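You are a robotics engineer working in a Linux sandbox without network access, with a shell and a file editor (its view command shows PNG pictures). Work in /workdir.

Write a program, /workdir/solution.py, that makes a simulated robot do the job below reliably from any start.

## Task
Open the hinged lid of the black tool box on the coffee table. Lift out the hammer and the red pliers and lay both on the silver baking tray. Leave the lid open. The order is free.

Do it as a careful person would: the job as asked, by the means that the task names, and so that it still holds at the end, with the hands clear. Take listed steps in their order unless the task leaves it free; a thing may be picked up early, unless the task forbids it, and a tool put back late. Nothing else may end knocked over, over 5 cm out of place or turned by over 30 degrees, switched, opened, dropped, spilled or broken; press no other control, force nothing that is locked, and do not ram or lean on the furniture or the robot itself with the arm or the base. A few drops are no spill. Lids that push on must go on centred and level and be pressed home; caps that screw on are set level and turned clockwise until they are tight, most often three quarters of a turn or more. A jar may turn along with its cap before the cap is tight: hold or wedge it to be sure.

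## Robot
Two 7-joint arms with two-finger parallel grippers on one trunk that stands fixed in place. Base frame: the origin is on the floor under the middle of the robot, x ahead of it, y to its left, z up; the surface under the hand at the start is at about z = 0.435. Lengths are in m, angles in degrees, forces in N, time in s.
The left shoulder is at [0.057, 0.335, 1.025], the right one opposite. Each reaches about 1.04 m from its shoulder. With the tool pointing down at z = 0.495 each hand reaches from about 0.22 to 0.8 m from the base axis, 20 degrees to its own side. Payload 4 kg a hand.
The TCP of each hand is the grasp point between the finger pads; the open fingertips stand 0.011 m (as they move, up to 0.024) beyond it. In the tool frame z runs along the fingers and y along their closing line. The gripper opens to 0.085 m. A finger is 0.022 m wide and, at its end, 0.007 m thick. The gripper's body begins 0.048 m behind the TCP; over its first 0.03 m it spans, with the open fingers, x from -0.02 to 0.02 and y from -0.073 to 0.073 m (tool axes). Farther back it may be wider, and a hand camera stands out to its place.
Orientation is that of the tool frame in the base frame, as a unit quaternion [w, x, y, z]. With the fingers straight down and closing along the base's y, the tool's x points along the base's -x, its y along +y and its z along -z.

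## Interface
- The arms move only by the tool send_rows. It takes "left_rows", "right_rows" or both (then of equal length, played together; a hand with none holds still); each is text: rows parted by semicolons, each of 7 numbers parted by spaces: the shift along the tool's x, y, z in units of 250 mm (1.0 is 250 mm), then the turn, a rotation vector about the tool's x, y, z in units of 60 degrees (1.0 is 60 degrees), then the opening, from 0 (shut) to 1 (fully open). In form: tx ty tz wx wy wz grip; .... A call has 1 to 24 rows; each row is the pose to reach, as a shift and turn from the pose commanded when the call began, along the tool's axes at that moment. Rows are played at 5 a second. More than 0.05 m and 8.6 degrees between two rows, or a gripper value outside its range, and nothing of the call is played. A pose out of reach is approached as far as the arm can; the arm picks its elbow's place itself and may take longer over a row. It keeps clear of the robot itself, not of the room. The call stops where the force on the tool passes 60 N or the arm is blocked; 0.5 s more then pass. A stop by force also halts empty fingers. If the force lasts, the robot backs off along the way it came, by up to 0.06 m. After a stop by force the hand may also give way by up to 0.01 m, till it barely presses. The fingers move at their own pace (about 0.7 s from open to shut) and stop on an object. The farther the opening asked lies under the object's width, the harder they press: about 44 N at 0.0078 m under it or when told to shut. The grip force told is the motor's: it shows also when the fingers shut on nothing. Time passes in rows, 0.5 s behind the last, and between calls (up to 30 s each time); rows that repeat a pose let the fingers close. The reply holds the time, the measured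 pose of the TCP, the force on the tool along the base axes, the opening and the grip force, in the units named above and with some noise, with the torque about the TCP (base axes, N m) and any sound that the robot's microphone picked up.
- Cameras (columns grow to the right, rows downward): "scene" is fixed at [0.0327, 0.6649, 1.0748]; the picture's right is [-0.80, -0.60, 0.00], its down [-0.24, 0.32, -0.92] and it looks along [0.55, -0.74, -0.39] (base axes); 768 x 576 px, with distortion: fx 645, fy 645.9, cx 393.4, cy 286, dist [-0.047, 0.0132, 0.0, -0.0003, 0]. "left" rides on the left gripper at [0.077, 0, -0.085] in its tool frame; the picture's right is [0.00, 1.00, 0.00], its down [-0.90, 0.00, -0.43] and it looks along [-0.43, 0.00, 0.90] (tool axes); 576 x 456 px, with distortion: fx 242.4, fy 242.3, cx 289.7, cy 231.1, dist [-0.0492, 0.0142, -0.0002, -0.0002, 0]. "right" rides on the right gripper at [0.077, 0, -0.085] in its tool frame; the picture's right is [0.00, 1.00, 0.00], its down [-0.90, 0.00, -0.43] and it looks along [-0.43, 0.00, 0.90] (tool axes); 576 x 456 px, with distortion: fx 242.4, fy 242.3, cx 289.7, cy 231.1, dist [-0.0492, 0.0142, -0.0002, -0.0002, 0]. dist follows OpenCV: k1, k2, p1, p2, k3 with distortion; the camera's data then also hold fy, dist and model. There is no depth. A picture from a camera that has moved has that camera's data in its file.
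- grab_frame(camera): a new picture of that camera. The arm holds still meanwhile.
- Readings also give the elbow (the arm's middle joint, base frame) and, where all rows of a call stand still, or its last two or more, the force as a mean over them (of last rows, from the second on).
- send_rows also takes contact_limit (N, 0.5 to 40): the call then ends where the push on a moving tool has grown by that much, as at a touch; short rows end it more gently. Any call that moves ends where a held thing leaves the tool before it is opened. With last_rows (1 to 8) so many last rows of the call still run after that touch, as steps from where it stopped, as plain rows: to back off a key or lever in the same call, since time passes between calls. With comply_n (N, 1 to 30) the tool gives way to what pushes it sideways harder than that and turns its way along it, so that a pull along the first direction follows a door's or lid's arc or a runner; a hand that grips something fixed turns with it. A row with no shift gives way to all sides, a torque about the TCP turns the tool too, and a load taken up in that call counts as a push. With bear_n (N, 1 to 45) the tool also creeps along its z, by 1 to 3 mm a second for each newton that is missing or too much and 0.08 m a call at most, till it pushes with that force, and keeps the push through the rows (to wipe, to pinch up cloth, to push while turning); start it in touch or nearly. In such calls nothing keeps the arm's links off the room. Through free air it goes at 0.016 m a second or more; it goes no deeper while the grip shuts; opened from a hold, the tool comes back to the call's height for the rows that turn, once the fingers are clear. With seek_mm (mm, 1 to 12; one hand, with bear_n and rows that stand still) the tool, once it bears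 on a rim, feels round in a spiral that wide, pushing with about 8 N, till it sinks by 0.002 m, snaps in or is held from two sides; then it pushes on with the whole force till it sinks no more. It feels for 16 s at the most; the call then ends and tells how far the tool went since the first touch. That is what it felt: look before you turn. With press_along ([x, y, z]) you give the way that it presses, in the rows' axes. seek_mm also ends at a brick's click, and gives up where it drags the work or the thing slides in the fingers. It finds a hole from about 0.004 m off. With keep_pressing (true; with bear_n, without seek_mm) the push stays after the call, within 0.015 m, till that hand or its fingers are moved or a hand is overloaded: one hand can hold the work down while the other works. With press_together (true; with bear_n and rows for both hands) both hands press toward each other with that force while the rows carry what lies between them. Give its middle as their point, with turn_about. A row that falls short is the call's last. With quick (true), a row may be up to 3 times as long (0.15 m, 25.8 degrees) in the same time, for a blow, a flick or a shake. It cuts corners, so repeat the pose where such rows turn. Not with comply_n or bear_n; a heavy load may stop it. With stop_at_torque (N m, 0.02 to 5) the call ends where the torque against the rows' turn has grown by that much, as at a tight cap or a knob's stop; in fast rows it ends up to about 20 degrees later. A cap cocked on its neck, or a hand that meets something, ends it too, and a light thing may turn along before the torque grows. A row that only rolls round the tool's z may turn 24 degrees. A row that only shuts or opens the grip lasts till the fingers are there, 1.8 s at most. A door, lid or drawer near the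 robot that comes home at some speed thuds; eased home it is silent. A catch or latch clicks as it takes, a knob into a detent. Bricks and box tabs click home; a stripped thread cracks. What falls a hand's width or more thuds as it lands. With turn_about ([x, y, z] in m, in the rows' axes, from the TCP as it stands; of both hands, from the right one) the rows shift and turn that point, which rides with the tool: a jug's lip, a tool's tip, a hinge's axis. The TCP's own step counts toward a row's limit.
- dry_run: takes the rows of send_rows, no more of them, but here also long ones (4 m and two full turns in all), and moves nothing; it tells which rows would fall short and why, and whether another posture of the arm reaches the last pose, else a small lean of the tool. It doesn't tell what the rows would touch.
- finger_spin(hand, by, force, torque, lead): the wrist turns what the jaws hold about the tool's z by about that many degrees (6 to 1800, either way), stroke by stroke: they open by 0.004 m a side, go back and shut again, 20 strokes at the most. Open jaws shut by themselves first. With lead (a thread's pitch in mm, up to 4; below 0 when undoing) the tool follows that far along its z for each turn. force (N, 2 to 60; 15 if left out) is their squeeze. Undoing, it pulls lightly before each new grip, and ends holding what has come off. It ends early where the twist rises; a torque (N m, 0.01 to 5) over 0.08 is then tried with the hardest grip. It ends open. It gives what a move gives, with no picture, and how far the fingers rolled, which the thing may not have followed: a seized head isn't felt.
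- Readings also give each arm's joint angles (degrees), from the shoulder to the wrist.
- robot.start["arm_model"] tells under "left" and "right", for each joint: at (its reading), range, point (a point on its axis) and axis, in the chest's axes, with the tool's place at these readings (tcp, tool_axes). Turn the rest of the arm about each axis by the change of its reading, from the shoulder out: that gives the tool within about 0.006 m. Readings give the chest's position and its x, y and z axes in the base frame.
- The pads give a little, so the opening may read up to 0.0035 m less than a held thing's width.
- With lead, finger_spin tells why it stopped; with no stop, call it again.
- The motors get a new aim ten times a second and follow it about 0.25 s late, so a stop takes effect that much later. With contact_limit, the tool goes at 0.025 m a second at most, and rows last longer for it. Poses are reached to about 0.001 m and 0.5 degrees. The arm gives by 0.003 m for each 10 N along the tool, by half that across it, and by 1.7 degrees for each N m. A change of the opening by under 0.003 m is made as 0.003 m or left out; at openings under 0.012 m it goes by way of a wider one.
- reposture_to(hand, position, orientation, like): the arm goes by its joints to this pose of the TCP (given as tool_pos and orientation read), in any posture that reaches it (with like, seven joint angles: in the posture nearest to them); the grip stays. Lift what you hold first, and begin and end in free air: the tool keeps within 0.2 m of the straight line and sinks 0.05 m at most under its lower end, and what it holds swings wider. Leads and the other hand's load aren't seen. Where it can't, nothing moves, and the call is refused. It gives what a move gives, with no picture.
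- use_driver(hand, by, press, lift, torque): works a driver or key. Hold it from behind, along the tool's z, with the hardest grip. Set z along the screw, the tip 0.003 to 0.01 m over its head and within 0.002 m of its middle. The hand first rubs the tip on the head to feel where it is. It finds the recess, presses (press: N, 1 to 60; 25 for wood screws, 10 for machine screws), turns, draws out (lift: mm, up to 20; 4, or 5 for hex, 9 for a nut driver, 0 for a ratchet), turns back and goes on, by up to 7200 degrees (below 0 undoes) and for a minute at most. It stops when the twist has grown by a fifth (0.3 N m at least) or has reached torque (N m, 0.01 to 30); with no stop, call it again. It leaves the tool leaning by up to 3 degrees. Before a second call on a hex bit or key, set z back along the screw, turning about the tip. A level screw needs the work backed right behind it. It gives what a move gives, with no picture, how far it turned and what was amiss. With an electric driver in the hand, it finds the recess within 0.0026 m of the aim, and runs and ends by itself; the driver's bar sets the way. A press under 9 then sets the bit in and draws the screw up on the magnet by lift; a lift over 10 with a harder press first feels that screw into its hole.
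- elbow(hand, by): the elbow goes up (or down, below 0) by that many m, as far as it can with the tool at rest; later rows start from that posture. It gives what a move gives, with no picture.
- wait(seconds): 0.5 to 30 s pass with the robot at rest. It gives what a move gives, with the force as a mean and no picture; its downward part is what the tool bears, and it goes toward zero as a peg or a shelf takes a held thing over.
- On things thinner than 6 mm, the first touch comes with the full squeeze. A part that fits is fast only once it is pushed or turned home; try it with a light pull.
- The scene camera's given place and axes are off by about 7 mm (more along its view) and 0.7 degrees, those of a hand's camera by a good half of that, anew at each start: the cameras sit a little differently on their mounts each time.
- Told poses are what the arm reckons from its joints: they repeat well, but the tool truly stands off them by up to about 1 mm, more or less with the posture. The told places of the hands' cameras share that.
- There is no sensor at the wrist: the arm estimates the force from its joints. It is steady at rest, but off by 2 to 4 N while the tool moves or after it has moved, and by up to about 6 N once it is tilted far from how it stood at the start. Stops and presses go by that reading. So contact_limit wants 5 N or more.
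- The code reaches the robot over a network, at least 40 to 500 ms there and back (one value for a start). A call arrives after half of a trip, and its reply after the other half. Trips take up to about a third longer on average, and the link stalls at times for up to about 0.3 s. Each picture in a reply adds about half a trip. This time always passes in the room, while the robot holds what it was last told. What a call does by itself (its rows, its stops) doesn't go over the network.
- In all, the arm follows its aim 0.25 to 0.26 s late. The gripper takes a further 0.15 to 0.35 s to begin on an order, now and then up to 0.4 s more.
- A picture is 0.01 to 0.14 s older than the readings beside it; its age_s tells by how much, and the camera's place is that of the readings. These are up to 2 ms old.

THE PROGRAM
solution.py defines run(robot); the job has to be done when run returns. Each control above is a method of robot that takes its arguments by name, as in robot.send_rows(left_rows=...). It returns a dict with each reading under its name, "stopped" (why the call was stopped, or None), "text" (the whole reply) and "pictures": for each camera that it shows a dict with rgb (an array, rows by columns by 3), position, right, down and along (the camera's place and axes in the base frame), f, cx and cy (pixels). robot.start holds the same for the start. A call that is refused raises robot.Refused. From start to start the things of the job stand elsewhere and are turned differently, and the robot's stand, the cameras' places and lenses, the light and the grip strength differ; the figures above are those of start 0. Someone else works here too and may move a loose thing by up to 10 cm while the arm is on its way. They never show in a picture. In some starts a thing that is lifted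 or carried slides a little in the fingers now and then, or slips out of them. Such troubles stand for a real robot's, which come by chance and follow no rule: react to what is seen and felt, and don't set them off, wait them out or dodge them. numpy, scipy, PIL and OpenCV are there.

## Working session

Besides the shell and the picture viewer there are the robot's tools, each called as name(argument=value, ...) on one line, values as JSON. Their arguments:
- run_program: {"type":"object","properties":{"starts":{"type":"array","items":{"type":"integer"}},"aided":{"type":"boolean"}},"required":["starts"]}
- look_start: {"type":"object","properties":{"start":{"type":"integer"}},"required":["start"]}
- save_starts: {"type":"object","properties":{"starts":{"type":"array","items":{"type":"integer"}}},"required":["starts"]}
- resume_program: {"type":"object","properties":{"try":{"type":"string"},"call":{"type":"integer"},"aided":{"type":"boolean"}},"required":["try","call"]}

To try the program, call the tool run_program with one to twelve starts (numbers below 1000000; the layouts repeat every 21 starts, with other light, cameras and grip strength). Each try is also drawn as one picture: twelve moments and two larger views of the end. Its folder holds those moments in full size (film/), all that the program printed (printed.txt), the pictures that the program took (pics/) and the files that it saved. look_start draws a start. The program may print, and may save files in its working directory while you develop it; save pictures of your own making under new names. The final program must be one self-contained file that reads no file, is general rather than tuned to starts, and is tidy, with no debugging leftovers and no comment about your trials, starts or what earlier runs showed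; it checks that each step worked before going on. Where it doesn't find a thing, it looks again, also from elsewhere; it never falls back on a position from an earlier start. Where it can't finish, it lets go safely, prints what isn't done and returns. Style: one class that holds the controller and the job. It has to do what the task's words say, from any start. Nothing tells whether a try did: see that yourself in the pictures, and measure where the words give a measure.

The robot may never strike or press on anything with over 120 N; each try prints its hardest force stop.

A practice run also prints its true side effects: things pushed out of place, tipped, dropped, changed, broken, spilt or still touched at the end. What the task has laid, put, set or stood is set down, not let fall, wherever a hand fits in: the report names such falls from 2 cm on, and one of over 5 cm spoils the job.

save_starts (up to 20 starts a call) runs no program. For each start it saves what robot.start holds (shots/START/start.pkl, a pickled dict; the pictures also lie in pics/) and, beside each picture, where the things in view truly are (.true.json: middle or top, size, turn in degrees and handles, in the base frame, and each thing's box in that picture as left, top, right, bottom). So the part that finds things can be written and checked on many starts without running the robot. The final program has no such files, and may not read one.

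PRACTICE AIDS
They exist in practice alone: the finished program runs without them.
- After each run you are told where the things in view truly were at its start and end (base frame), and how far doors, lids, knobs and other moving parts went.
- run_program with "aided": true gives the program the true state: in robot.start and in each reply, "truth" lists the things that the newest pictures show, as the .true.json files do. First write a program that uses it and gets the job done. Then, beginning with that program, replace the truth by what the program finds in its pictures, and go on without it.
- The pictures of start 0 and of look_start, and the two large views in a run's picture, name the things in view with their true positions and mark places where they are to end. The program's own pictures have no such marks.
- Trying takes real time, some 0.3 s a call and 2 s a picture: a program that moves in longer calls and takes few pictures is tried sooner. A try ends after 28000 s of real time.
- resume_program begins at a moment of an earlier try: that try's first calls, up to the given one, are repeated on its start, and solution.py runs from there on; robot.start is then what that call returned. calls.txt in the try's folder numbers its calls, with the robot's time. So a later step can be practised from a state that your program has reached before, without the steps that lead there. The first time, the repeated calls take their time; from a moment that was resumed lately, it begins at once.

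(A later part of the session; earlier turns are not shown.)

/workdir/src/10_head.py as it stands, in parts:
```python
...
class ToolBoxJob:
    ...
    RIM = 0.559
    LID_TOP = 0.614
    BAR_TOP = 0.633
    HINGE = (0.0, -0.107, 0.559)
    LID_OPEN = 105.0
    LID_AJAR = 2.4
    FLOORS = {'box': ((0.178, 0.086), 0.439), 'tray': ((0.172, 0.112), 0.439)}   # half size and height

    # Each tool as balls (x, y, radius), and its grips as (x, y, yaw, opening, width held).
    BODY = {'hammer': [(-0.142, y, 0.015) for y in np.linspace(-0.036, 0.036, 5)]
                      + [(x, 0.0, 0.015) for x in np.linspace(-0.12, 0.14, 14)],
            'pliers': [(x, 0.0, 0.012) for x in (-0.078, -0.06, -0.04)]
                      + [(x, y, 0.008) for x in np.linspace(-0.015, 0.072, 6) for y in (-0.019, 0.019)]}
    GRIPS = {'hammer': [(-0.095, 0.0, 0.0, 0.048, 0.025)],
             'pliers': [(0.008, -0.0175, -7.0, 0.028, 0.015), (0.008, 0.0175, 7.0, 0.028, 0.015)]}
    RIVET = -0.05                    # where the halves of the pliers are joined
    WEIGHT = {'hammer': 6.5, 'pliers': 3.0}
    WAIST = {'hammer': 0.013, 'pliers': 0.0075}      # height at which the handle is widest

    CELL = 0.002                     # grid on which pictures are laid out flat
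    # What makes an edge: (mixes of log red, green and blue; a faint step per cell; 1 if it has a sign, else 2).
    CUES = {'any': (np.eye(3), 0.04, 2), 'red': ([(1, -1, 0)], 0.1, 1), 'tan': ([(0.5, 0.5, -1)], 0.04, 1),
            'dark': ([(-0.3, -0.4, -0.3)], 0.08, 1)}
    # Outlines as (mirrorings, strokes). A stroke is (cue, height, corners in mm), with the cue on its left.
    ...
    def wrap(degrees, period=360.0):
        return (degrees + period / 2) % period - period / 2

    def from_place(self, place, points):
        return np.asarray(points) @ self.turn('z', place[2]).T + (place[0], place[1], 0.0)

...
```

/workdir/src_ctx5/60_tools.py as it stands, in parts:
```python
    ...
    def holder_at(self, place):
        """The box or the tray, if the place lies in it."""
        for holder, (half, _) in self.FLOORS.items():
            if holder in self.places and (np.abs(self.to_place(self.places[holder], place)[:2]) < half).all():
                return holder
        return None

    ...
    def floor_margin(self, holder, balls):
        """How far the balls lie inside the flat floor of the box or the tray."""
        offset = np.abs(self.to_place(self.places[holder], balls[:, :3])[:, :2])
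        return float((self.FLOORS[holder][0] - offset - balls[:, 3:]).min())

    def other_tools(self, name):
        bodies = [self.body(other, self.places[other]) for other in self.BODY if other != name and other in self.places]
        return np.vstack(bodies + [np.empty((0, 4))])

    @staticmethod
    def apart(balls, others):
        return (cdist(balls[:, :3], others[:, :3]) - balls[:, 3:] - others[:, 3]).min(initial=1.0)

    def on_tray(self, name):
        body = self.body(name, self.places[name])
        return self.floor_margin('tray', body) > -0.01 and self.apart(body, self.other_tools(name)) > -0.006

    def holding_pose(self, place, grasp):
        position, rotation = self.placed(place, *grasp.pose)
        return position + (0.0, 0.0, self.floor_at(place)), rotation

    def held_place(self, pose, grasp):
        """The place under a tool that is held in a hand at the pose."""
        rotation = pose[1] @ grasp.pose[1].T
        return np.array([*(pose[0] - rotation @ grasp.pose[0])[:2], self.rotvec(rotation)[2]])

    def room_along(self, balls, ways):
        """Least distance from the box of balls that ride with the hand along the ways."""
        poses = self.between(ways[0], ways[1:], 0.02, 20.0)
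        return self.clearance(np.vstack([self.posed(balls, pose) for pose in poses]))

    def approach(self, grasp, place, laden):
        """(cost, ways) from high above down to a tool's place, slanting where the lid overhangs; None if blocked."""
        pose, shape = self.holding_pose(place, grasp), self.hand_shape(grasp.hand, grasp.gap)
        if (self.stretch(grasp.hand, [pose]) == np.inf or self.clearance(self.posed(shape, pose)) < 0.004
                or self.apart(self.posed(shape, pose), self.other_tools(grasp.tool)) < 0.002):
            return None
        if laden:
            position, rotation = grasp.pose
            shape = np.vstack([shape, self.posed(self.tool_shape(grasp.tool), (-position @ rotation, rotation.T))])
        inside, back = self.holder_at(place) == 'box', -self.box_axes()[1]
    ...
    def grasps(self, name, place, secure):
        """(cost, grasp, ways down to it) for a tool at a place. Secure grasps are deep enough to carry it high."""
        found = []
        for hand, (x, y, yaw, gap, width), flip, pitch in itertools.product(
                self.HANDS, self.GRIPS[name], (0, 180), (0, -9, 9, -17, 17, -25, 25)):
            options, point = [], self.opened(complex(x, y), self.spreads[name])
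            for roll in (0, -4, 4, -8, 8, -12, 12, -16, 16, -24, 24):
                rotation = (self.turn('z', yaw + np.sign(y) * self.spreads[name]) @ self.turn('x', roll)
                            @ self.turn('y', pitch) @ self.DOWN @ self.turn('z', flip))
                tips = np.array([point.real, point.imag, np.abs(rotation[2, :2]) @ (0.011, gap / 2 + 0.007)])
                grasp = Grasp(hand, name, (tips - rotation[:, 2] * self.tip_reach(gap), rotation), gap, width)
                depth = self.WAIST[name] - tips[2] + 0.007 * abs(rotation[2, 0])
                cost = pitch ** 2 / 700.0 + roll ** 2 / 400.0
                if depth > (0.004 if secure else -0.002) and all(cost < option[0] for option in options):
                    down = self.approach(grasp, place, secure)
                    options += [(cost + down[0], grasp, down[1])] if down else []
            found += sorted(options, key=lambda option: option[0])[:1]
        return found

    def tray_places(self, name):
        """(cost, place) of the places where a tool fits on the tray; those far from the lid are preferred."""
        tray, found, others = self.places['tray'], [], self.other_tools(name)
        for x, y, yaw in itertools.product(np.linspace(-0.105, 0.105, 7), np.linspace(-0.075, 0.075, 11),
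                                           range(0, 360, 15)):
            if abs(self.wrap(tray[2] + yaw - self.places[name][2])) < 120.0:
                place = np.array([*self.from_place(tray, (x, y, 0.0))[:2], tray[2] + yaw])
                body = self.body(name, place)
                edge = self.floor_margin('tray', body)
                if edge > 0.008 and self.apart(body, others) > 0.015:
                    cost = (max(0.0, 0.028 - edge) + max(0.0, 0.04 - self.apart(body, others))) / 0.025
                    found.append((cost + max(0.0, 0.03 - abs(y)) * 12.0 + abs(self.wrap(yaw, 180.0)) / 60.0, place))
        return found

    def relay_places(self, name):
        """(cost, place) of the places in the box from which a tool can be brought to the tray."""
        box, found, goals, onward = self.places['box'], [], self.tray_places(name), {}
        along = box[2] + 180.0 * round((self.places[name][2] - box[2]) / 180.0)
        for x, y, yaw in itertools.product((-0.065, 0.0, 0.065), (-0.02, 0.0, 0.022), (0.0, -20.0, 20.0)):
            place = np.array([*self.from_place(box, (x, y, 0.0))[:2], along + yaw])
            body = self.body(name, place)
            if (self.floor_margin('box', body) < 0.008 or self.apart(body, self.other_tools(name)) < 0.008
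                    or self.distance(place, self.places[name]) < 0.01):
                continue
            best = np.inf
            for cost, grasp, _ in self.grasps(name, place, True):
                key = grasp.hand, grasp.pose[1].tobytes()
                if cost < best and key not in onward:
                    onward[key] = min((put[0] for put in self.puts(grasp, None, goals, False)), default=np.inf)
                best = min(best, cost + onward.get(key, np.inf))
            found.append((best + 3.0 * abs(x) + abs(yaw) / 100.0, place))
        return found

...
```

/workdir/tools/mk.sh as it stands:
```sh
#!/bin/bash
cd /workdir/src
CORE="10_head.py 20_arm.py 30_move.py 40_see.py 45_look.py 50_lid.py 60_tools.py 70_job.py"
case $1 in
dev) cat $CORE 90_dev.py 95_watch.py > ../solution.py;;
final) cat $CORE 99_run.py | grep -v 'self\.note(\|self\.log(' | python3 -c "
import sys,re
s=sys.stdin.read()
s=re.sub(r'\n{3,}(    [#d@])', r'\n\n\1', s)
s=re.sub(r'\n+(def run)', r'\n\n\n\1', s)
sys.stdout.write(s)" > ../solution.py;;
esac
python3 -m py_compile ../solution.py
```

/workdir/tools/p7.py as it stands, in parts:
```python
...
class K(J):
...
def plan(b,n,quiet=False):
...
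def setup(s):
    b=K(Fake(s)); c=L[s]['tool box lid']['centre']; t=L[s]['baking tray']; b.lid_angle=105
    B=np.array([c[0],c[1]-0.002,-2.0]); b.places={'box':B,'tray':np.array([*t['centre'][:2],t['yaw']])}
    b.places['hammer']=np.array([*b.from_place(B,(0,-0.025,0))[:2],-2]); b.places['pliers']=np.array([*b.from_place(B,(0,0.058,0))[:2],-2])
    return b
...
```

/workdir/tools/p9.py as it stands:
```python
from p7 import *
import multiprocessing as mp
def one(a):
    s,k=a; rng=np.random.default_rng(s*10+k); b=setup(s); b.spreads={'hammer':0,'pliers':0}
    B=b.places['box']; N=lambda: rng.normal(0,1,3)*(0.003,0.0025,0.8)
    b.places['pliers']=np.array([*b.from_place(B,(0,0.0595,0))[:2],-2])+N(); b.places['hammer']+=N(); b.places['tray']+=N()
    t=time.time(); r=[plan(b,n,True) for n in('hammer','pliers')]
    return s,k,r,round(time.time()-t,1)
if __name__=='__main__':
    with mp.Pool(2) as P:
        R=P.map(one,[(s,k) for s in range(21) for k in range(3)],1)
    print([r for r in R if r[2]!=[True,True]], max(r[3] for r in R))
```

```bash
cd /workdir/tools; cat > z11.py <<'E'
from p7 import *
class D(K):
    def choose(s,o,load):
        r=K.choose(s,o,load); print('      choose: options',len(o),'->',bool(r)); return r
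    def carries(s,name,start,goals,hop):
        g=s.grasps(name,start,not hop); print('      carries',name,'hop' if hop else 'high','goals',len(goals),'finite',sum(np.isfinite(c) for c,_ in goals),'grasps',len(g),[(x[1].hand[0],round(x[0],1)) for x in g][:6]); return K.carries(s,name,start,goals,hop)
C=[(4,'hammer',(6,-12),-18,0),(2,'pliers',(83,27),13,9),(13,'pliers',(30,45),-1,9),(20,'pliers',(-26,26),13,0),(13,'pliers alone',(91,-29),-9,9),(13,'pliers alone',(72,-3),-4,9),(15,'pliers alone',(100,-7),-37,12)]
def case(c,cls=D):
    s,case,at,yaw,sp=c; b=setup(s); b.spreads={'hammer':0,'pliers':0}; B=b.places['box']; n=case.split()[0]
    if 'alone' in case: plan(b,'hammer',True)
    b.__class__=cls
    b.places[n]=np.array([*b.from_place(B,(at[0]/1e3,at[1]/1e3,0))[:2],B[2]+yaw]); b.spreads[n]=sp
    left=[m for m in('hammer','pliers') if b.holder_at(b.places[m])=='box']
    for _ in range(2): left=[m for m in left if not plan(b,m)]
    return left
if __name__=='__main__':
    for c in C: print(c); print('  left',case(c))
E
python3 z11.py
```

```text
(4, 'hammer', (6, -12), -18, 0)
      carries hammer high goals 20 finite 20 grasps 0 []
      choose: options 0 -> False
      carries hammer hop goals 1 finite 1 grasps 8 [('l', np.float64(1.4)), ('l', 2.0), ('l', np.float64(1.4)), ('l', 2.7), ('r', np.float64(1.2)), ('r', 2.0)]
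      choose: options 0 -> False
   hammer NONE 0 0.6
      carries pliers high goals 390 finite 390 grasps 0 []
      choose: options 0 -> False
      carries pliers hop goals 0 finite 0 grasps 12 [('l', np.float64(1.2)), ('l', np.float64(1.1)), ('l', 2.0), ('l', np.float64(1.2)), ('l', np.float64(1.1)), ('l', 2.0)]
      choose: options 0 -> False
   pliers NONE 0 0.5
      carries hammer high goals 20 finite 20 grasps 0 []
      choose: options 0 -> False
      carries hammer hop goals 1 finite 1 grasps 8 [('l', np.float64(1.4)), ('l', 2.0), ('l', np.float64(1.4)), ('l', 2.7), ('r', np.float64(1.2)), ('r', 2.0)]
      choose: options 0 -> False
   hammer NONE 0 0.6
      carries pliers high goals 390 finite 390 grasps 0 []
      choose: options 0 -> False
      carries pliers hop goals 0 finite 0 grasps 12 [('l', np.float64(1.2)), ('l', np.float64(1.1)), ('l', 2.0), ('l', np.float64(1.2)), ('l', np.float64(1.1)), ('l', 2.0)]
      choose: options 0 -> False
   pliers NONE 0 0.5
  left ['hammer', 'pliers']
(2, 'pliers', (83, 27), 13, 9)
      carries hammer high goals 19 finite 19 grasps 16 [('l', 0.3), ('l', 0.6), ('l', np.float64(1.2)), ('l', 0.2), ('l', 0.3), ('l', 0.3)]
      choose: options 9 -> True
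   hammer tray  right 2.55 [33, 42, -30, 89, -135, -56, 96] z [ 0.29 -0.07 -0.95] cam 1.0 put [-0.    -0.015] 15 edge 0.01 9 1.3
      carries pliers high goals 0 finite 0 grasps 17 [('l', np.float64(0.9)), ('l', 0.6), ('l', 0.9), ('l', 1.3), ('l', 0.6), ('l', 0.9)]
      choose: options 0 -> False
      carries pliers hop goals 21 finite 0 grasps 24 [('l', np.float64(0.5)), ('l', 0.2), ('l', 0.4), ('l', 0.9), ('l', 0.2), ('l', 0.4)]
      choose: options 0 -> False
   pliers NONE 0 2.9
      carries pliers high goals 0 finite 0 grasps 17 [('l', np.float64(0.9)), ('l', 0.6), ('l', 0.9), ('l', 1.3), ('l', 0.6), ('l', 0.9)]
      choose: options 0 -> False
      carries pliers hop goals 21 finite 0 grasps 24 [('l', np.float64(0.5)), ('l', 0.2), ('l', 0.4), ('l', 0.9), ('l', 0.2), ('l', 0.4)]
      choose: options 0 -> False
   pliers NONE 0 2.9
  left ['pliers']
(13, 'pliers', (30, 45), -1, 9)
      carries hammer high goals 19 finite 19 grasps 7 [('l', np.float64(0.5)), ('l', np.float64(1.3)), ('l', 0.2), ('l', 0.3), ('l', np.float64(0.5)), ('l', 1.1)]
      choose: options 8 -> True
   hammer tray  left 2.04 [-1, 44, -30, 83, 21, 48, -31] z [ 0.16 -0.14 -0.98] cam 1.0 put [-0.     0.015] 0 edge 0.015 8 0.7
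      carries pliers high goals 0 finite 0 grasps 6 [('l', np.float64(1.4)), ('l', np.float64(1.3)), ('l', 1.8), ('l', np.float64(1.4)), ('l', np.float64(1.3)), ('l', 1.8)]
      choose: options 0 -> False
      carries pliers hop goals 21 finite 0 grasps 6 [('l', np.float64(0.6)), ('l', np.float64(0.6)), ('l', 1.1), ('l', np.float64(0.6)), ('l', np.float64(0.6)), ('l', 1.1)]
      choose: options 0 -> False
   pliers NONE 0 1.9
      carries pliers high goals 0 finite 0 grasps 6 [('l', np.float64(1.4)), ('l', np.float64(1.3)), ('l', 1.8), ('l', np.float64(1.4)), ('l', np.float64(1.3)), ('l', 1.8)]
      choose: options 0 -> False
      carries pliers hop goals 21 finite 0 grasps 6 [('l', np.float64(0.6)), ('l', np.float64(0.6)), ('l', 1.1), ('l', np.float64(0.6)), ('l', np.float64(0.6)), ('l', 1.1)]
      choose: options 0 -> False
   pliers NONE 0 1.9
  left ['pliers']
(20, 'pliers', (-26, 26), 13, 0)
      carries hammer high goals 19 finite 19 grasps 0 []
      choose: options 0 -> False
      carries hammer hop goals 0 finite 0 grasps 0 []
      choose: options 0 -> False
   hammer NONE 0 0.5
      carries pliers high goals 411 finite 411 grasps 4 [('l', 1.8), ('l', 1.8), ('r', 1.8), ('r', 1.8)]
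      choose: options 8 -> True
   pliers tray  left 3.29 [31, 29, -30, 119, 56, 49, 62] z [ 0.41  0.11 -0.9 ] cam -1.0 put [-0.035 -0.03 ] -15 edge 0.037 8 2.2
      carries hammer high goals 0 finite 0 grasps 18 [('l', 0.3), ('l', 0.6), ('l', 1.1), ('l', 0.2), ('l', 0.3), ('l', 0.3)]
      choose: options 0 -> False
      carries hammer hop goals 2 finite 0 grasps 18 [('l', 0.3), ('l', 0.6), ('l', 1.1), ('l', 0.2), ('l', 0.3), ('l', 0.3)]
      choose: options 0 -> False
   hammer NONE 0 0.7
  left ['hammer']
(13, 'pliers alone', (91, -29), -9, 9)
      carries pliers high goals 0 finite 0 grasps 4 [('l', np.float64(1.3)), ('l', np.float64(1.4)), ('l', np.float64(1.3)), ('l', np.float64(1.4))]
      choose: options 0 -> False
      carries pliers hop goals 21 finite 0 grasps 6 [('l', np.float64(1.9)), ('l', np.float64(1.9)), ('l', np.float64(1.2)), ('l', np.float64(1.3)), ('l', np.float64(1.2)), ('l', np.float64(1.3))]
      choose: options 0 -> False
   pliers NONE 0 1.8
      carries pliers high goals 0 finite 0 grasps 4 [('l', np.float64(1.3)), ('l', np.float64(1.4)), ('l', np.float64(1.3)), ('l', np.float64(1.4))]
      choose: options 0 -> False
      carries pliers hop goals 21 finite 0 grasps 6 [('l', np.float64(1.9)), ('l', np.float64(1.9)), ('l', np.float64(1.2)), ('l', np.float64(1.3)), ('l', np.float64(1.2)), ('l', np.float64(1.3))]
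      choose: options 0 -> False
   pliers NONE 0 1.8
  left ['pliers']
(13, 'pliers alone', (72, -3), -4, 9)
      carries pliers high goals 0 finite 0 grasps 8 [('l', np.float64(1.0)), ('l', np.float64(1.1)), ('l', np.float64(1.0)), ('l', np.float64(1.1)), ('l', np.float64(1.0)), ('l', np.float64(1.1))]
      choose: options 0 -> False
      carries pliers hop goals 18 finite 0 grasps 8 [('l', np.float64(1.0)), ('l', np.float64(1.1)), ('l', np.float64(1.0)), ('l', np.float64(1.1)), ('l', np.float64(1.0)), ('l', np.float64(1.1))]
      choose: options 0 -> False
   pliers NONE 0 1.7
      carries pliers high goals 0 finite 0 grasps 8 [('l', np.float64(1.0)), ('l', np.float64(1.1)), ('l', np.float64(1.0)), ('l', np.float64(1.1)), ('l', np.float64(1.0)), ('l', np.float64(1.1))]
      choose: options 0 -> False
      carries pliers hop goals 18 finite 0 grasps 8 [('l', np.float64(1.0)), ('l', np.float64(1.1)), ('l', np.float64(1.0)), ('l', np.float64(1.1)), ('l', np.float64(1.0)), ('l', np.float64(1.1))]
      choose: options 0 -> False
   pliers NONE 0 1.7
  left ['pliers']
(15, 'pliers alone', (100, -7), -37, 12)
      carries pliers high goals 0 finite 0 grasps 5 [('l', np.float64(1.9)), ('l', np.float64(1.9)), ('l', np.float64(2.2)), ('l', np.float64(2.2)), ('l', np.float64(2.2))]
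      choose: options 0 -> False
      carries pliers hop goals 21 finite 0 grasps 7 [('l', np.float64(1.2)), ('l', np.float64(1.1)), ('l', np.float64(1.9)), ('l', np.float64(1.6)), ('l', np.float64(1.4)), ('l', np.float64(1.5))]
      choose: options 0 -> False
   pliers NONE 0 1.8
      carries pliers high goals 0 finite 0 grasps 5 [('l', np.float64(1.9)), ('l', np.float64(1.9)), ('l', np.float64(2.2)), ('l', np.float64(2.2)), ('l', np.float64(2.2))]
      choose: options 0 -> False
      carries pliers hop goals 21 finite 0 grasps 7 [('l', np.float64(1.2)), ('l', np.float64(1.1)), ('l', np.float64(1.9)), ('l', np.float64(1.6)), ('l', np.float64(1.4)), ('l', np.float64(1.5))]
      choose: options 0 -> False
   pliers NONE 0 1.8
  left ['pliers']
```

```bash
cd /workdir; cp -r src src_v2; python3 - <<'E'
p='src/60_tools.py'; s=open(p).read()
a=s.index("    def tray_places"); b=s.index("    def relay_places")
s=s[:a]+'''    @staticmethod
    def pinch(margin, ample):
        """The cost of a margin that is less than ample; it grows steeply in the last centimetre."""
        return max(0.0, ample - margin) / 0.025 + max(0.0, 0.01 - margin) / 0.004

    def empty_tray_places(self, name):
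        """(cost, place, body) of the places where a tool would fit if it were alone on the tray."""
        tray, found = self.places['tray'], []
        for x, y, yaw in itertools.product(np.linspace(-0.105, 0.105, 7), np.linspace(-0.075, 0.075, 11),
                                           range(0, 360, 15)):
            if abs(self.wrap(tray[2] + yaw - self.places[name][2])) < 120.0:
                place = np.array([*self.from_place(tray, (x, y, 0.0))[:2], tray[2] + yaw])
                body = self.body(name, place)
                edge = self.floor_margin('tray', body)
                if edge > -0.002:
                    found.append((self.pinch(edge, 0.028) + abs(self.wrap(yaw, 180.0)) / 60.0, place, body))
        return found

    def tray_places(self, name):
        """(cost, place) of the places on the tray that are clear of the other tool, or leave room for it."""
        other, found = next(tool for tool in self.BODY if tool != name), []
        rivals, ample = [self.other_tools(name)], 0.035
        if other in self.places and self.holder_at(self.places[other]) != 'tray':
            rivals, ample = [body for cost, _, body in self.empty_tray_places(other) if cost < 2.5], 0.06
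        for cost, place, body in self.empty_tray_places(name):
            room = max(self.apart(body, rival) for rival in rivals) - 0.004
            if room > 0.0:
                found.append((cost + self.pinch(room, ample), place))
        return found

'''+s[b:]
open(p,'w').write(s)
E
cd tools; sed -i 's/^class D(K):/class D(K):\n    pass\nclass D2(K):/' z11.py; time python3 z11.py | cut -c1-190; cat > z12.py <<'E'
from p7 import *
import multiprocessing as mp, io, contextlib
def one(s):
    b=setup(s); b.spreads={'hammer':0,'pliers':0}; b.places['pliers']=np.array([*b.from_place(b.places['box'],(0,0.0595,0))[:2],-2]); o=io.StringIO()
    with contextlib.redirect_stdout(o):
        print(s)
        for n in('hammer','pliers'): plan(b,n)
        print('   apart',round(b.apart(b.body('pliers',b.places['pliers']),b.other_tools('pliers')),3))
    return o.getvalue()
if __name__=='__main__':
    with mp.Pool(2) as P: print(''.join(P.map(one,range(21),1)))
E
time python3 z12.py | grep -v "box hop" | sed 's/\[[-0-9, ]*\] z \[[^]]*\] cam [-0-9.]*//' | cut -c1-110 | paste - - - -
```

```text
(4, 'hammer', (6, -12), -18, 0)
   hammer NONE 0 0.8
   pliers NONE 0 0.7
   hammer NONE 0 0.8
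   pliers NONE 0 0.7
  left ['hammer', 'pliers']
(2, 'pliers', (83, 27), 13, 9)
   hammer tray  right 3.26 [33, 42, -30, 89, 45, 56, -84] z [ 0.29 -0.07 -0.95] cam 1.0 put [-0.     0.015] 30 edge 0.01 10 1.2
   pliers tray  right 2.43 [26, 54, -30, 67, 52, 53, 105] z [ 0.42 -0.06 -0.9 ] cam -1.0 put [ 0.07 -0.06] 15 edge 0.016 16 0.7
  left []
(13, 'pliers', (30, 45), -1, 9)
   hammer tray  left 2.49 [-1, 44, -30, 83, 21, 48, -31] z [ 0.16 -0.14 -0.98] cam 1.0 put [ 0.    -0.045] 15 edge 0.011 8 0.7
   pliers tray  left 7.17 [-3, 50, -30, 76, -140, -38, -21] z [ 0.42 -0.06 -0.9 ] cam -1.0 put [-0.    0.03] -15 edge 0.02 4 0.6
  left []
(20, 'pliers', (-26, 26), 13, 0)
   hammer NONE 0 0.7
   pliers tray  right 3.16 [23, 47, -60, 105, 79, 56, 76] z [ 0.41  0.11 -0.9 ] cam -1.0 put [ 0.035 -0.06 ] 0 edge 0.025 8 1.5
   hammer tray  left 3.81 [56, 19, 10, 124, -6, 25, -41] z [ 0.16 -0.14 -0.98] cam 1.0 put [0.    0.015] 15 edge 0.011 16 2.5
  left []
(13, 'pliers alone', (91, -29), -9, 9)
   pliers tray  left 4.26 [4, 59, -30, 56, -139, -49, -43] z [ 0.42  0.06 -0.9 ] cam -1.0 put [ 0.035 -0.045] 0 edge 0.021 8 0.7
  left []
(13, 'pliers alone', (72, -3), -4, 9)
   pliers tray  left 3.25 [1, 56, -30, 62, 31, 44, -10] z [ 0.41 -0.12 -0.91] cam 1.0 put [ 0.035 -0.045] 0 edge 0.021 16 0.8
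  left []
(15, 'pliers alone', (100, -7), -37, 12)
   pliers tray  left 7.08 [-3, 60, -30, 53, 12, 51, 44] z [ 0.42 -0.08 -0.9 ] cam 1.0 put [ 0.07  -0.045] 0 edge 0.012 9 0.7
  left []
0	   hammer tray  right 0.86  put [ 0.    -0.045] 0 edge 0.015 21 0.9	   pliers tray  right 0.06  put [0.035 0.045] 0 edge 0.04 44 1.3	   apart 0.048
1	   hammer tray  left 0.95  put [ 0.    -0.045] 0 edge 0.015 28 1.2	   pliers tray  left 1.82  put [-0.07  0.06] 0 edge 0.012 51 3.2	   apart 0.042
2	   hammer tray  right 2.69  put [-0.     0.015] 30 edge 0.01 10 1.7	   pliers tray  right 1.61  put [ 0.035 -0.06 ] 15 edge 0.02 22 0.9	   apart 0.035
3	   hammer tray  left 1.03  put [-0.   -0.03] 0 edge 0.015 32 1.2	   pliers tray  left 1.32  put [-0.035  0.06 ] 0 edge 0.025 56 2.8	   apart 0.034
4	   hammer tray  right 2.09  put [-0.     0.045] 0 edge 0.015 10 1.4	   pliers tray  right 1.9  put [ 0.    -0.045] 0 edge 0.04 20 2.1	   apart 0.048
5	   hammer tray  right 1.74  put [-0.     0.045] 0 edge 0.015 7 0.9	   pliers tray  right 0.93  put [-0.035 -0.045] 0 edge 0.04 19 1.2	   apart 0.048
6	   hammer tray  right 2.67  put [-0.    -0.045] 0 edge 0.015 6 0.9	   pliers tray  right 2.05  put [0.    0.015] 0 edge 0.07 12 1.0	   apart 0.019
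7	   hammer tray  right 2.28  put [-0.    -0.045] 0 edge 0.015 22 1.7	   pliers tray  right 0.78  put [-0.     0.045] 0 edge 0.04 48 1.8	   apart 0.048
8	   hammer tray  right 1.78  put [-0.    -0.045] 0 edge 0.015 10 1.0	   pliers tray  right 1.28  put [0.   0.03] 0 edge 0.055 24 1.5	   apart 0.033
9	   hammer tray  right 2.1  put [-0.    -0.045] 0 edge 0.015 24 1.9	   pliers tray  right 1.54  put [0.   0.03] 0 edge 0.055 31 1.9	   apart 0.033
10	   hammer tray  right 2.29  put [-0.    -0.045] 0 edge 0.015 30 3.4	   pliers tray  right 1.82  put [-0.    0.03] 0 edge 0.055 44 2.1	   apart 0.033
11	   hammer tray  left 1.33  put [ 0.   -0.03] 0 edge 0.015 24 1.2	   pliers tray  right 0.77  put [-0.035  0.06 ] 0 edge 0.025 32 0.8	   apart 0.048
12	   hammer tray  right 1.48  put [0.    0.045] 0 edge 0.015 14 0.9	   pliers tray  right 0.9  put [-0.   -0.03] 0 edge 0.055 27 1.6	   apart 0.033
13	   hammer tray  left 2.17  put [-0.    0.03] 0 edge 0.015 8 0.8	   pliers tray  left 2.39  put [ 0.035 -0.06 ] 0 edge 0.025 16 1.4	   apart 0.034
14	   hammer tray  left 3.5  put [-0.    0.03] 0 edge 0.015 6 1.7	   pliers tray  right 3.76  put [-0.    -0.045] 0 edge 0.04 9 1.2	   apart 0.033
15	   hammer tray  left 3.13  put [-0.    0.03] 0 edge 0.015 7 1.1	   pliers tray  right 4.39  put [ 0.035 -0.045] 0 edge 0.04 8 1.5	   apart 0.022
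16	   hammer tray  right 0.97  put [-0.     0.045] 0 edge 0.015 26 1.1	   pliers tray  right 0.82  put [ 0.   -0.03] 0 edge 0.055 44 2.8	   apart 0.033
17	   hammer tray  right 2.27  put [-0.     0.045] 0 edge 0.015 16 1.9	   pliers tray  right 1.1  put [-0.035 -0.03 ] 0 edge 0.055 23 1.9	   apart 0.033
18	   hammer tray  right 2.14  put [-0.     0.045] 0 edge 0.015 10 1.6	   pliers tray  right 1.74  put [ 0.035 -0.045] 0 edge 0.04 18 1.6	   apart 0.034
19	   hammer tray  right 1.96  put [-0.    -0.045] 0 edge 0.015 6 1.0	   pliers tray  right 0.95  put [0.    0.045] 0 edge 0.04 18 1.2	   apart 0.048
20	   hammer tray  right 1.87  put [-0.    -0.045] 0 edge 0.015 32 3.3	   pliers tray  right 1.55  put [-0.     0.015] 0 edge 0.07 38 2.5	   apart 0.019
			
real	0m15.918s
user	0m16.079s
sys	0m0.024s

real	2m5.765s
user	3m52.159s
sys	0m0.101s
```

```bash
cd /workdir; python3 - <<'E'
def rep(p,*pairs):
    s=open(p).read()
    for a,b in pairs:
        assert s.count(a)==1,(p,a)
        s=s.replace(a,b)
    open(p,'w').write(s)
rep('src/60_tools.py',
("room = max(self.apart(body, rival) for rival in rivals) - 0.004","room = max((self.apart(body, rival) for rival in rivals), default=1.0) - 0.004"),
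("itertools.product((-0.065, 0.0, 0.065), (-0.02, 0.0, 0.022), (0.0, -20.0, 20.0))","itertools.product(*self.RELAYS[name])"))
rep('src/10_head.py',
("    RIVET = -0.05 ","""    # The xs, ys and yaws in the box at which a tool may be set down for a better grip.
    RELAYS = {'hammer': ((0.0,), (-0.024, -0.012, 0.0, 0.012, 0.024), (0.0, -8.0, 8.0)),
              'pliers': ((-0.065, 0.0, 0.065), (-0.02, 0.0, 0.022), (0.0, -20.0, 20.0))}
    RIVET = -0.05 """))
E
cd tools; python3 z11.py 2>&1 | head -6 | cut -c1-170; (time python3 z10.py 18) > ../out/z10.txt 2>&1; cat ../out/z10.txt
```

```text
(4, 'hammer', (6, -12), -18, 0)
   hammer box hop right 4.63 [41, 58, 35, 53, 131, -76, -27] z [-0.16  0.27 -0.95] cam -1.0 put [0. 0.] -8 edge 0.016 4 1.8
   hammer tray  right 1.4 [24, 53, -30, 63, 30, 58, -66] z [ 0.16  0.14 -0.98] cam 1.0 put [-0.     0.045] 0 edge 0.015 12 0.9
   pliers box hop left 2.95 [16, 55, -30, 63, 51, 65, -44] z [ 0.32  0.23 -0.92] cam 1.0 put [-0.065  0.022] -20 edge 0.025 24 6.5
   pliers tray  right 1.9 [30, 57, -30, 55, -136, -68, 89] z [ 0.3   0.03 -0.95] cam 1.0 put [ 0.    -0.045] 0 edge 0.04 20 1.9
  left []
Still running in the background as job /tmp/bash_jobs.1000/bcd80f5b0033 (pid 9251).
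```

```bash
cd /workdir; cat out/z10.txt
```

```text
hammer 5 of 126
    (1, 'hammer', ([-10.0, 6.0], -14, 0), ['hammer', 'pliers'])
    (2, 'hammer', ([6.0, -2.0], -16, 0), ['hammer', 'pliers'])
    (13, 'hammer', ([5.0, 8.0], -13, 0), ['hammer', 'pliers'])
    (17, 'hammer', ([14.0, 2.0], -15, 0), ['hammer', 'pliers'])
    (19, 'hammer', ([12.0, 2.0], -14, 0), ['hammer', 'pliers'])
pliers 2 of 126
    (7, 'pliers', ([-15.0, 33.0], 12, 9), ['hammer', 'pliers'])
    (13, 'pliers', ([-5.0, 27.0], 11, 0), ['hammer', 'pliers'])
pliers alone 0 of 126

real	20m18.502s
user	40m17.804s
sys	0m0.381s
```

```bash
cd /workdir; python3 - <<'E'
def rep(p,*pairs):
    s=open(p).read()
    for a,b in pairs:
        assert s.count(a)==1,(p,a)
        s=s.replace(a,b)
    open(p,'w').write(s)
rep('src/10_head.py',
("its grips as (x, y, yaw, opening, width held).","its grips as (x, y, yaw, opening, width held, cost)."),
("""    GRIPS = {'hammer': [(-0.095, 0.0, 0.0, 0.048, 0.025)],
             'pliers': [(0.008, -0.0175, -7.0, 0.028, 0.015), (0.008, 0.0175, 7.0, 0.028, 0.015)]}
""","""    GRIPS = {'hammer': [(-0.095, 0.0, 0.0, 0.048, 0.025, 0.0), (-0.108, 0.0, 0.0, 0.038, 0.025, 4.0)],
             'pliers': [(0.008, -0.0175, -7.0, 0.028, 0.015, 0.0), (0.008, 0.0175, 7.0, 0.028, 0.015, 0.0)]}
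"""))
rep('src/60_tools.py',
("(x, y, yaw, gap, width), flip","(x, y, yaw, gap, width, extra), flip"),
("cost = pitch ** 2 / 700.0","cost = extra + pitch ** 2 / 700.0"))
E
cd tools; cat > z13.py <<'E'
from z11 import *
C=[(1,'hammer',(-10,6),-14,0),(2,'hammer',(6,-2),-16,0),(13,'hammer',(5,8),-13,0),(17,'hammer',(14,2),-15,0),(19,'hammer',(12,2),-14,0),(7,'pliers',(-15,33),12,9),(13,'pliers',(-5,27),11,0)]
for c in C: print(c); print('  left',case(c,D2 if len(sys.argv)>1 else D))
E
python3 z13.py | sed 's/\[[-0-9, ]*\] z / z /' | cut -c1-130
```

```text
(1, 'hammer', (-10, 6), -14, 0)
   hammer tray  left 5.86  z [-0.16  0.07 -0.99] cam 1.0 put [ 0.    -0.045] 0 edge 0.015 28 1.1
   pliers box hop right 2.76  z [ 0.19  0.25 -0.95] cam -1.0 put [-0.     0.022] -20 edge 0.025 40 11.2
   pliers tray  left 1.82  z [ 0.16 -0.02 -0.99] cam -1.0 put [-0.07  0.06] 0 edge 0.012 51 2.6
  left []
(2, 'hammer', (6, -2), -16, 0)
   hammer NONE 0 1.7
   pliers NONE 0 0.7
   hammer NONE 0 1.7
   pliers NONE 0 0.7
  left ['hammer', 'pliers']
(13, 'hammer', (5, 8), -13, 0)
   hammer NONE 0 1.3
   pliers NONE 0 0.7
   hammer NONE 0 1.3
   pliers NONE 0 0.7
  left ['hammer', 'pliers']
(17, 'hammer', (14, 2), -15, 0)
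   hammer NONE 0 1.9
   pliers NONE 0 0.7
   hammer NONE 0 2.0
   pliers NONE 0 0.7
  left ['hammer', 'pliers']
(19, 'hammer', (12, 2), -14, 0)
   hammer NONE 0 1.7
   pliers NONE 0 0.7
   hammer NONE 0 1.7
   pliers NONE 0 0.7
  left ['hammer', 'pliers']
(7, 'pliers', (-15, 33), 12, 9)
   hammer tray  right 6.56  z [ 0.16 -0.07 -0.99] cam 1.0 put [-0.    -0.045] 0 edge 0.015 18 1.2
   pliers box hop left 1.22  z [ 0.  0. -1.] cam 1.0 put [-0.065  0.022] 0 edge 0.018 72 5.6
   pliers tray  right 1.47  z [ 0.17  0.02 -0.99] cam 1.0 put [0.035 0.045] 0 edge 0.021 30 1.5
  left []
(13, 'pliers', (-5, 27), 11, 0)
   hammer tray  left 5.93  z [ 0.16 -0.14 -0.98] cam 1.0 put [-0.    0.03] 0 edge 0.015 6 0.8
   pliers tray  left 2.37  z [ 0.42 -0.05 -0.91] cam 1.0 put [ 0.035 -0.06 ] 0 edge 0.025 16 1.9
  left []
```

```bash
cd /workdir; python3 - <<'E'
def rep(p,*pairs):
    s=open(p).read()
    for b,a in pairs:
        assert s.count(a)==1,(p,a)
        s=s.replace(a,b)
    open(p,'w').write(s)
rep('src/10_head.py',
("its grips as (x, y, yaw, opening, width held).","its grips as (x, y, yaw, opening, width held, cost)."),
("""    GRIPS = {'hammer': [(-0.095, 0.0, 0.0, 0.048, 0.025)],
             'pliers': [(0.008, -0.0175, -7.0, 0.028, 0.015), (0.008, 0.0175, 7.0, 0.028, 0.015)]}
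""","""    GRIPS = {'hammer': [(-0.095, 0.0, 0.0, 0.048, 0.025, 0.0), (-0.108, 0.0, 0.0, 0.038, 0.025, 4.0)],
             'pliers': [(0.008, -0.0175, -7.0, 0.028, 0.015, 0.0), (0.008, 0.0175, 7.0, 0.028, 0.015, 0.0)]}
"""))
rep('src/60_tools.py',
("(x, y, yaw, gap, width), flip","(x, y, yaw, gap, width, extra), flip"),
("cost = pitch ** 2 / 700.0","cost = extra + pitch ** 2 / 700.0"))
E
tools/mk.sh final; cp solution.py out/final_v3.py; diff out/final_v2.py solution.py; awk 'length>120' solution.py; md5sum solution.py; cd tools; time python3 p9.py
```

```text
55a56,58
>     # The xs, ys and yaws in the box at which a tool may be set down for a better grip.
>     RELAYS = {'hammer': ((0.0,), (-0.024, -0.012, 0.0, 0.012, 0.024), (0.0, -8.0, 8.0)),
>               'pliers': ((-0.065, 0.0, 0.065), (-0.02, 0.0, 0.022), (0.0, -20.0, 20.0))}
910,912c913,920
<     def tray_places(self, name):
<         """(cost, place) of the places where a tool fits on the tray; those far from the lid are preferred."""
<         tray, found, others = self.places['tray'], [], self.other_tools(name)
---
>     @staticmethod
>     def pinch(margin, ample):
>         """The cost of a margin that is less than ample; it grows steeply in the last centimetre."""
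>         return max(0.0, ample - margin) / 0.025 + max(0.0, 0.01 - margin) / 0.004
> 
>     def empty_tray_places(self, name):
>         """(cost, place, body) of the places where a tool would fit if it were alone on the tray."""
>         tray, found = self.places['tray'], []
919,921c927,940
<                 if edge > 0.008 and self.apart(body, others) > 0.015:
<                     cost = (max(0.0, 0.028 - edge) + max(0.0, 0.04 - self.apart(body, others))) / 0.025
<                     found.append((cost + max(0.0, 0.03 - abs(y)) * 12.0 + abs(self.wrap(yaw, 180.0)) / 60.0, place))
---
>                 if edge > -0.002:
>                     found.append((self.pinch(edge, 0.028) + abs(self.wrap(yaw, 180.0)) / 60.0, place, body))
>         return found
> 
>     def tray_places(self, name):
>         """(cost, place) of the places on the tray that are clear of the other tool, or leave room for it."""
>         other, found = next(tool for tool in self.BODY if tool != name), []
>         rivals, ample = [self.other_tools(name)], 0.035
>         if other in self.places and self.holder_at(self.places[other]) != 'tray':
>             rivals, ample = [body for cost, _, body in self.empty_tray_places(other) if cost < 2.5], 0.06
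>         for cost, place, body in self.empty_tray_places(name):
>             room = max((self.apart(body, rival) for rival in rivals), default=1.0) - 0.004
>             if room > 0.0:
>                 found.append((cost + self.pinch(room, ample), place))
928c947
<         for x, y, yaw in itertools.product((-0.065, 0.0, 0.065), (-0.02, 0.0, 0.022), (0.0, -20.0, 20.0)):
---
>         for x, y, yaw in itertools.product(*self.RELAYS[name]):
16ecf2414408d9af4d521ef9736bd1b7  solution.py
[] 19.4
real	5m33.361s
user	10m48.069s
sys	0m0.125s
```

run_program(starts=[199,200,201,202,203,204,205,206,207,208,209,210], aided=false)

```text
start 199: the program ran to its end; ended at 450 s after 165 calls; force stops 0; side effects: none; picture: runs/044_start199/film.png
truly, at the start (base frame, m): tool box lid middle [0.433, 0.061, 0.602], turned to -0.0 degrees (shut 0.0, open 105.0); baking tray middle [0.421, -0.227, 0.444], turned -1.0 degrees
truly, at the end (base frame, m): tool box lid middle [0.43, -0.118, 0.652], turned to 105.0 degrees (shut 0.0, open 105.0); hammer middle [0.417, -0.272, 0.455], turned 178.0 degrees; baking tray middle [0.421, -0.227, 0.444], turned -1.0 degrees; pliers middle [0.421, -0.187, 0.447], turned -179.0 degrees
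truly, parts that move: tool box lid turns from 0 (shut) to 105 (open) degrees: -0 at the start, -0 to 105 on the way, 105 at the end
Done.

start 200: the program ran to its end; ended at 515 s after 174 calls; force stops 0; side effects: none; picture: runs/044_start200/film.png
truly, at the start (base frame, m): tool box lid middle [0.57, 0.161, 0.602], turned to -0.0 degrees (shut 0.0, open 105.0); baking tray middle [0.525, -0.232, 0.444], turned 177.0 degrees
truly, at the end (base frame, m): tool box lid middle [0.565, -0.015, 0.652], turned to 105.0 degrees (shut 0.0, open 105.0); hammer middle [0.521, -0.199, 0.455], turned 177.0 degrees; baking tray middle [0.525, -0.232, 0.444], turned 177.0 degrees; pliers middle [0.547, -0.269, 0.447], turned -159.0 degrees
truly, parts that move: tool box lid turns from 0 (shut) to 105 (open) degrees: -0 at the start, -0 to 105 on the way, 105 at the end
Done.

start 201: the program ran to its end; ended at 530 s after 173 calls; force stops 0; side effects: none; picture: runs/044_start201/film.png
truly, at the start (base frame, m): tool box lid middle [0.613, 0.111, 0.602], turned to -0.0 degrees (shut 0.0, open 105.0); baking tray middle [0.639, -0.204, 0.444], turned -177.0 degrees
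truly, at the end (base frame, m): tool box lid middle [0.611, -0.067, 0.652], turned to 105.0 degrees (shut 0.0, open 105.0); hammer middle [0.636, -0.251, 0.455], turned -178.0 degrees; baking tray middle [0.639, -0.204, 0.444], turned -177.0 degrees; pliers middle [0.635, -0.17, 0.447], turned -176.0 degrees
truly, parts that move: tool box lid turns from 0 (shut) to 105 (open) degrees: -0 at the start, -0 to 105 on the way, 105 at the end
Done.

start 202: the program ran to its end; ended at 560 s after 209 calls; force stops 0; side effects: none; picture: runs/044_start202/film.png
truly, at the start (base frame, m): tool box lid middle [0.718, 0.161, 0.602], turned to -0.0 degrees (shut 0.0, open 105.0); baking tray middle [0.617, -0.183, 0.444], turned 177.0 degrees
truly, at the end (base frame, m): tool box lid middle [0.718, -0.024, 0.652], turned to 105.0 degrees (shut 0.0, open 105.0); hammer middle [0.613, -0.213, 0.455], turned 176.0 degrees; baking tray middle [0.617, -0.183, 0.444], turned 177.0 degrees; pliers middle [0.585, -0.127, 0.447], turned 178.0 degrees
truly, parts that move: tool box lid turns from 0 (shut) to 105 (open) degrees: -0 at the start, -0 to 105 on the way, 105 at the end
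Done.

start 203: the program ran to its end; ended at 641 s after 215 calls; force stops 0; side effects: none; picture: runs/044_start203/film.png
truly, at the start (base frame, m): tool box lid middle [0.696, 0.161, 0.602], turned to -0.0 degrees (shut 0.0, open 105.0); baking tray middle [0.676, -0.155, 0.444], turned -176.0 degrees
truly, at the end (base frame, m): tool box lid middle [0.696, -0.02, 0.652], turned to 105.0 degrees (shut 0.0, open 105.0); hammer middle [0.676, -0.186, 0.455], turned -176.0 degrees; baking tray middle [0.676, -0.155, 0.444], turned -176.0 degrees; pliers middle [0.673, -0.119, 0.447], turned -175.0 degrees
truly, parts that move: tool box lid turns from 0 (shut) to 105 (open) degrees: -0 at the start, -0 to 105 on the way, 105 at the end
Done.

start 204: the program ran to its end; ended at 534 s after 190 calls; force stops 0; side effects: none; picture: runs/044_start204/film.png
truly, at the start (base frame, m): tool box lid middle [0.706, 0.161, 0.602], turned to -0.0 degrees (shut 0.0, open 105.0); baking tray middle [0.662, -0.143, 0.444], turned -173.0 degrees
truly, at the end (base frame, m): tool box lid middle [0.705, -0.022, 0.652], turned to 105.0 degrees (shut 0.0, open 105.0); hammer middle [0.663, -0.175, 0.455], turned -173.0 degrees; baking tray middle [0.662, -0.143, 0.444], turned -173.0 degrees; pliers middle [0.583, -0.077, 0.447], turned -161.0 degrees
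truly, parts that move: tool box lid turns from 0 (shut) to 105 (open) degrees: -0 at the start, -0 to 105 on the way, 105 at the end
Done.

start 205: the program ran to its end; ended at 454 s after 167 calls; force stops 0; side effects: none; picture: runs/044_start205/film.png
truly, at the start (base frame, m): tool box lid middle [0.52, 0.073, 0.602], turned to -0.0 degrees (shut 0.0, open 105.0); baking tray middle [0.52, -0.238, 0.444], turned 180.0 degrees
truly, at the end (base frame, m): tool box lid middle [0.517, -0.106, 0.652], turned to 105.0 degrees (shut 0.0, open 105.0); hammer middle [0.517, -0.284, 0.455], turned 180.0 degrees; baking tray middle [0.52, -0.238, 0.444], turned 180.0 degrees; pliers middle [0.52, -0.203, 0.447], turned 180.0 degrees
truly, parts that move: tool box lid turns from 0 (shut) to 105 (open) degrees: -0 at the start, -0 to 105 on the way, 105 at the end
Done.

start 206: the program ran to its end; ended at 552 s after 195 calls; force stops 0; side effects: none; picture: runs/044_start206/film.png
truly, at the start (base frame, m): tool box lid middle [0.581, 0.161, 0.602], turned to -0.0 degrees (shut 0.0, open 105.0); baking tray middle [0.604, -0.167, 0.444], turned 166.0 degrees
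truly, at the end (base frame, m): tool box lid middle [0.577, -0.02, 0.652], turned to 105.0 degrees (shut 0.0, open 105.0); hammer middle [0.611, -0.155, 0.455], turned -164.0 degrees; baking tray middle [0.604, -0.167, 0.444], turned 166.0 degrees; pliers middle [0.663, -0.231, 0.447], turned 177.0 degrees
truly, parts that move: tool box lid turns from 0 (shut) to 105 (open) degrees: -0 at the start, -0 to 105 on the way, 105 at the end
Done.

start 207: the program ran to its end; ended at 674 s after 193 calls; force stops 0; side effects: none; picture: runs/044_start207/film.png
truly, at the start (base frame, m): tool box lid middle [0.652, 0.111, 0.602], turned to -0.0 degrees (shut 0.0, open 105.0); baking tray middle [0.638, -0.194, 0.444], turned -164.0 degrees
truly, at the end (base frame, m): tool box lid middle [0.647, -0.067, 0.652], turned to 105.0 degrees (shut 0.0, open 105.0); hammer middle [0.65, -0.239, 0.455], turned -164.0 degrees; baking tray middle [0.638, -0.194, 0.444], turned -164.0 degrees; pliers middle [0.587, -0.153, 0.447], turned -160.0 degrees
truly, parts that move: tool box lid turns from 0 (shut) to 105 (open) degrees: -0 at the start, -0 to 105 on the way, 105 at the end
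Done.

start 208: the program ran to its end; ended at 465 s after 173 calls; force stops 0; side effects: none; picture: runs/044_start208/film.png
truly, at the start (base frame, m): tool box lid middle [0.674, 0.061, 0.602], turned to -0.0 degrees (shut 0.0, open 105.0); baking tray middle [0.657, -0.27, 0.444], turned -12.0 degrees
truly, at the end (base frame, m): tool box lid middle [0.67, -0.116, 0.652], turned to 105.0 degrees (shut 0.0, open 105.0); hammer middle [0.645, -0.313, 0.455], turned 167.0 degrees; baking tray middle [0.657, -0.27, 0.444], turned -12.0 degrees; pliers middle [0.699, -0.24, 0.447], turned 168.0 degrees
truly, parts that move: tool box lid turns from 0 (shut) to 105 (open) degrees: -0 at the start, -0 to 105 on the way, 105 at the end
Done.

start 209: the program ran to its end; ended at 450 s after 182 calls; force stops 0; side effects: none; picture: runs/044_start209/film.png
truly, at the start (base frame, m): tool box lid middle [0.424, 0.061, 0.602], turned to -0.0 degrees (shut 0.0, open 105.0); baking tray middle [0.402, -0.23, 0.444], turned 7.0 degrees
truly, at the end (base frame, m): tool box lid middle [0.421, -0.119, 0.652], turned to 105.0 degrees (shut 0.0, open 105.0); hammer middle [0.403, -0.276, 0.455], turned -173.0 degrees; baking tray middle [0.402, -0.23, 0.444], turned 7.0 degrees; pliers middle [0.396, -0.184, 0.447], turned -163.0 degrees
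truly, parts that move: tool box lid turns from 0 (shut) to 105 (open) degrees: -0 at the start, -0 to 105 on the way, 105 at the end
Done.

start 210: the program ran to its end; ended at 430 s after 167 calls; force stops 0; side effects: none; picture: runs/044_start210/film.png
truly, at the start (base frame, m): tool box lid middle [0.406, 0.061, 0.602], turned to -0.0 degrees (shut 0.0, open 105.0); baking tray middle [0.59, -0.287, 0.444], turned -3.0 degrees
truly, at the end (base frame, m): tool box lid middle [0.407, -0.12, 0.652], turned to 105.0 degrees (shut 0.0, open 105.0); hammer middle [0.581, -0.331, 0.455], turned 176.0 degrees; baking tray middle [0.59, -0.287, 0.444], turned -3.0 degrees; pliers middle [0.623, -0.236, 0.447], turned 178.0 degrees
truly, parts that move: tool box lid turns from 0 (shut) to 105 (open) degrees: -0 at the start, -0 to 105 on the way, 105 at the end
Done.
```

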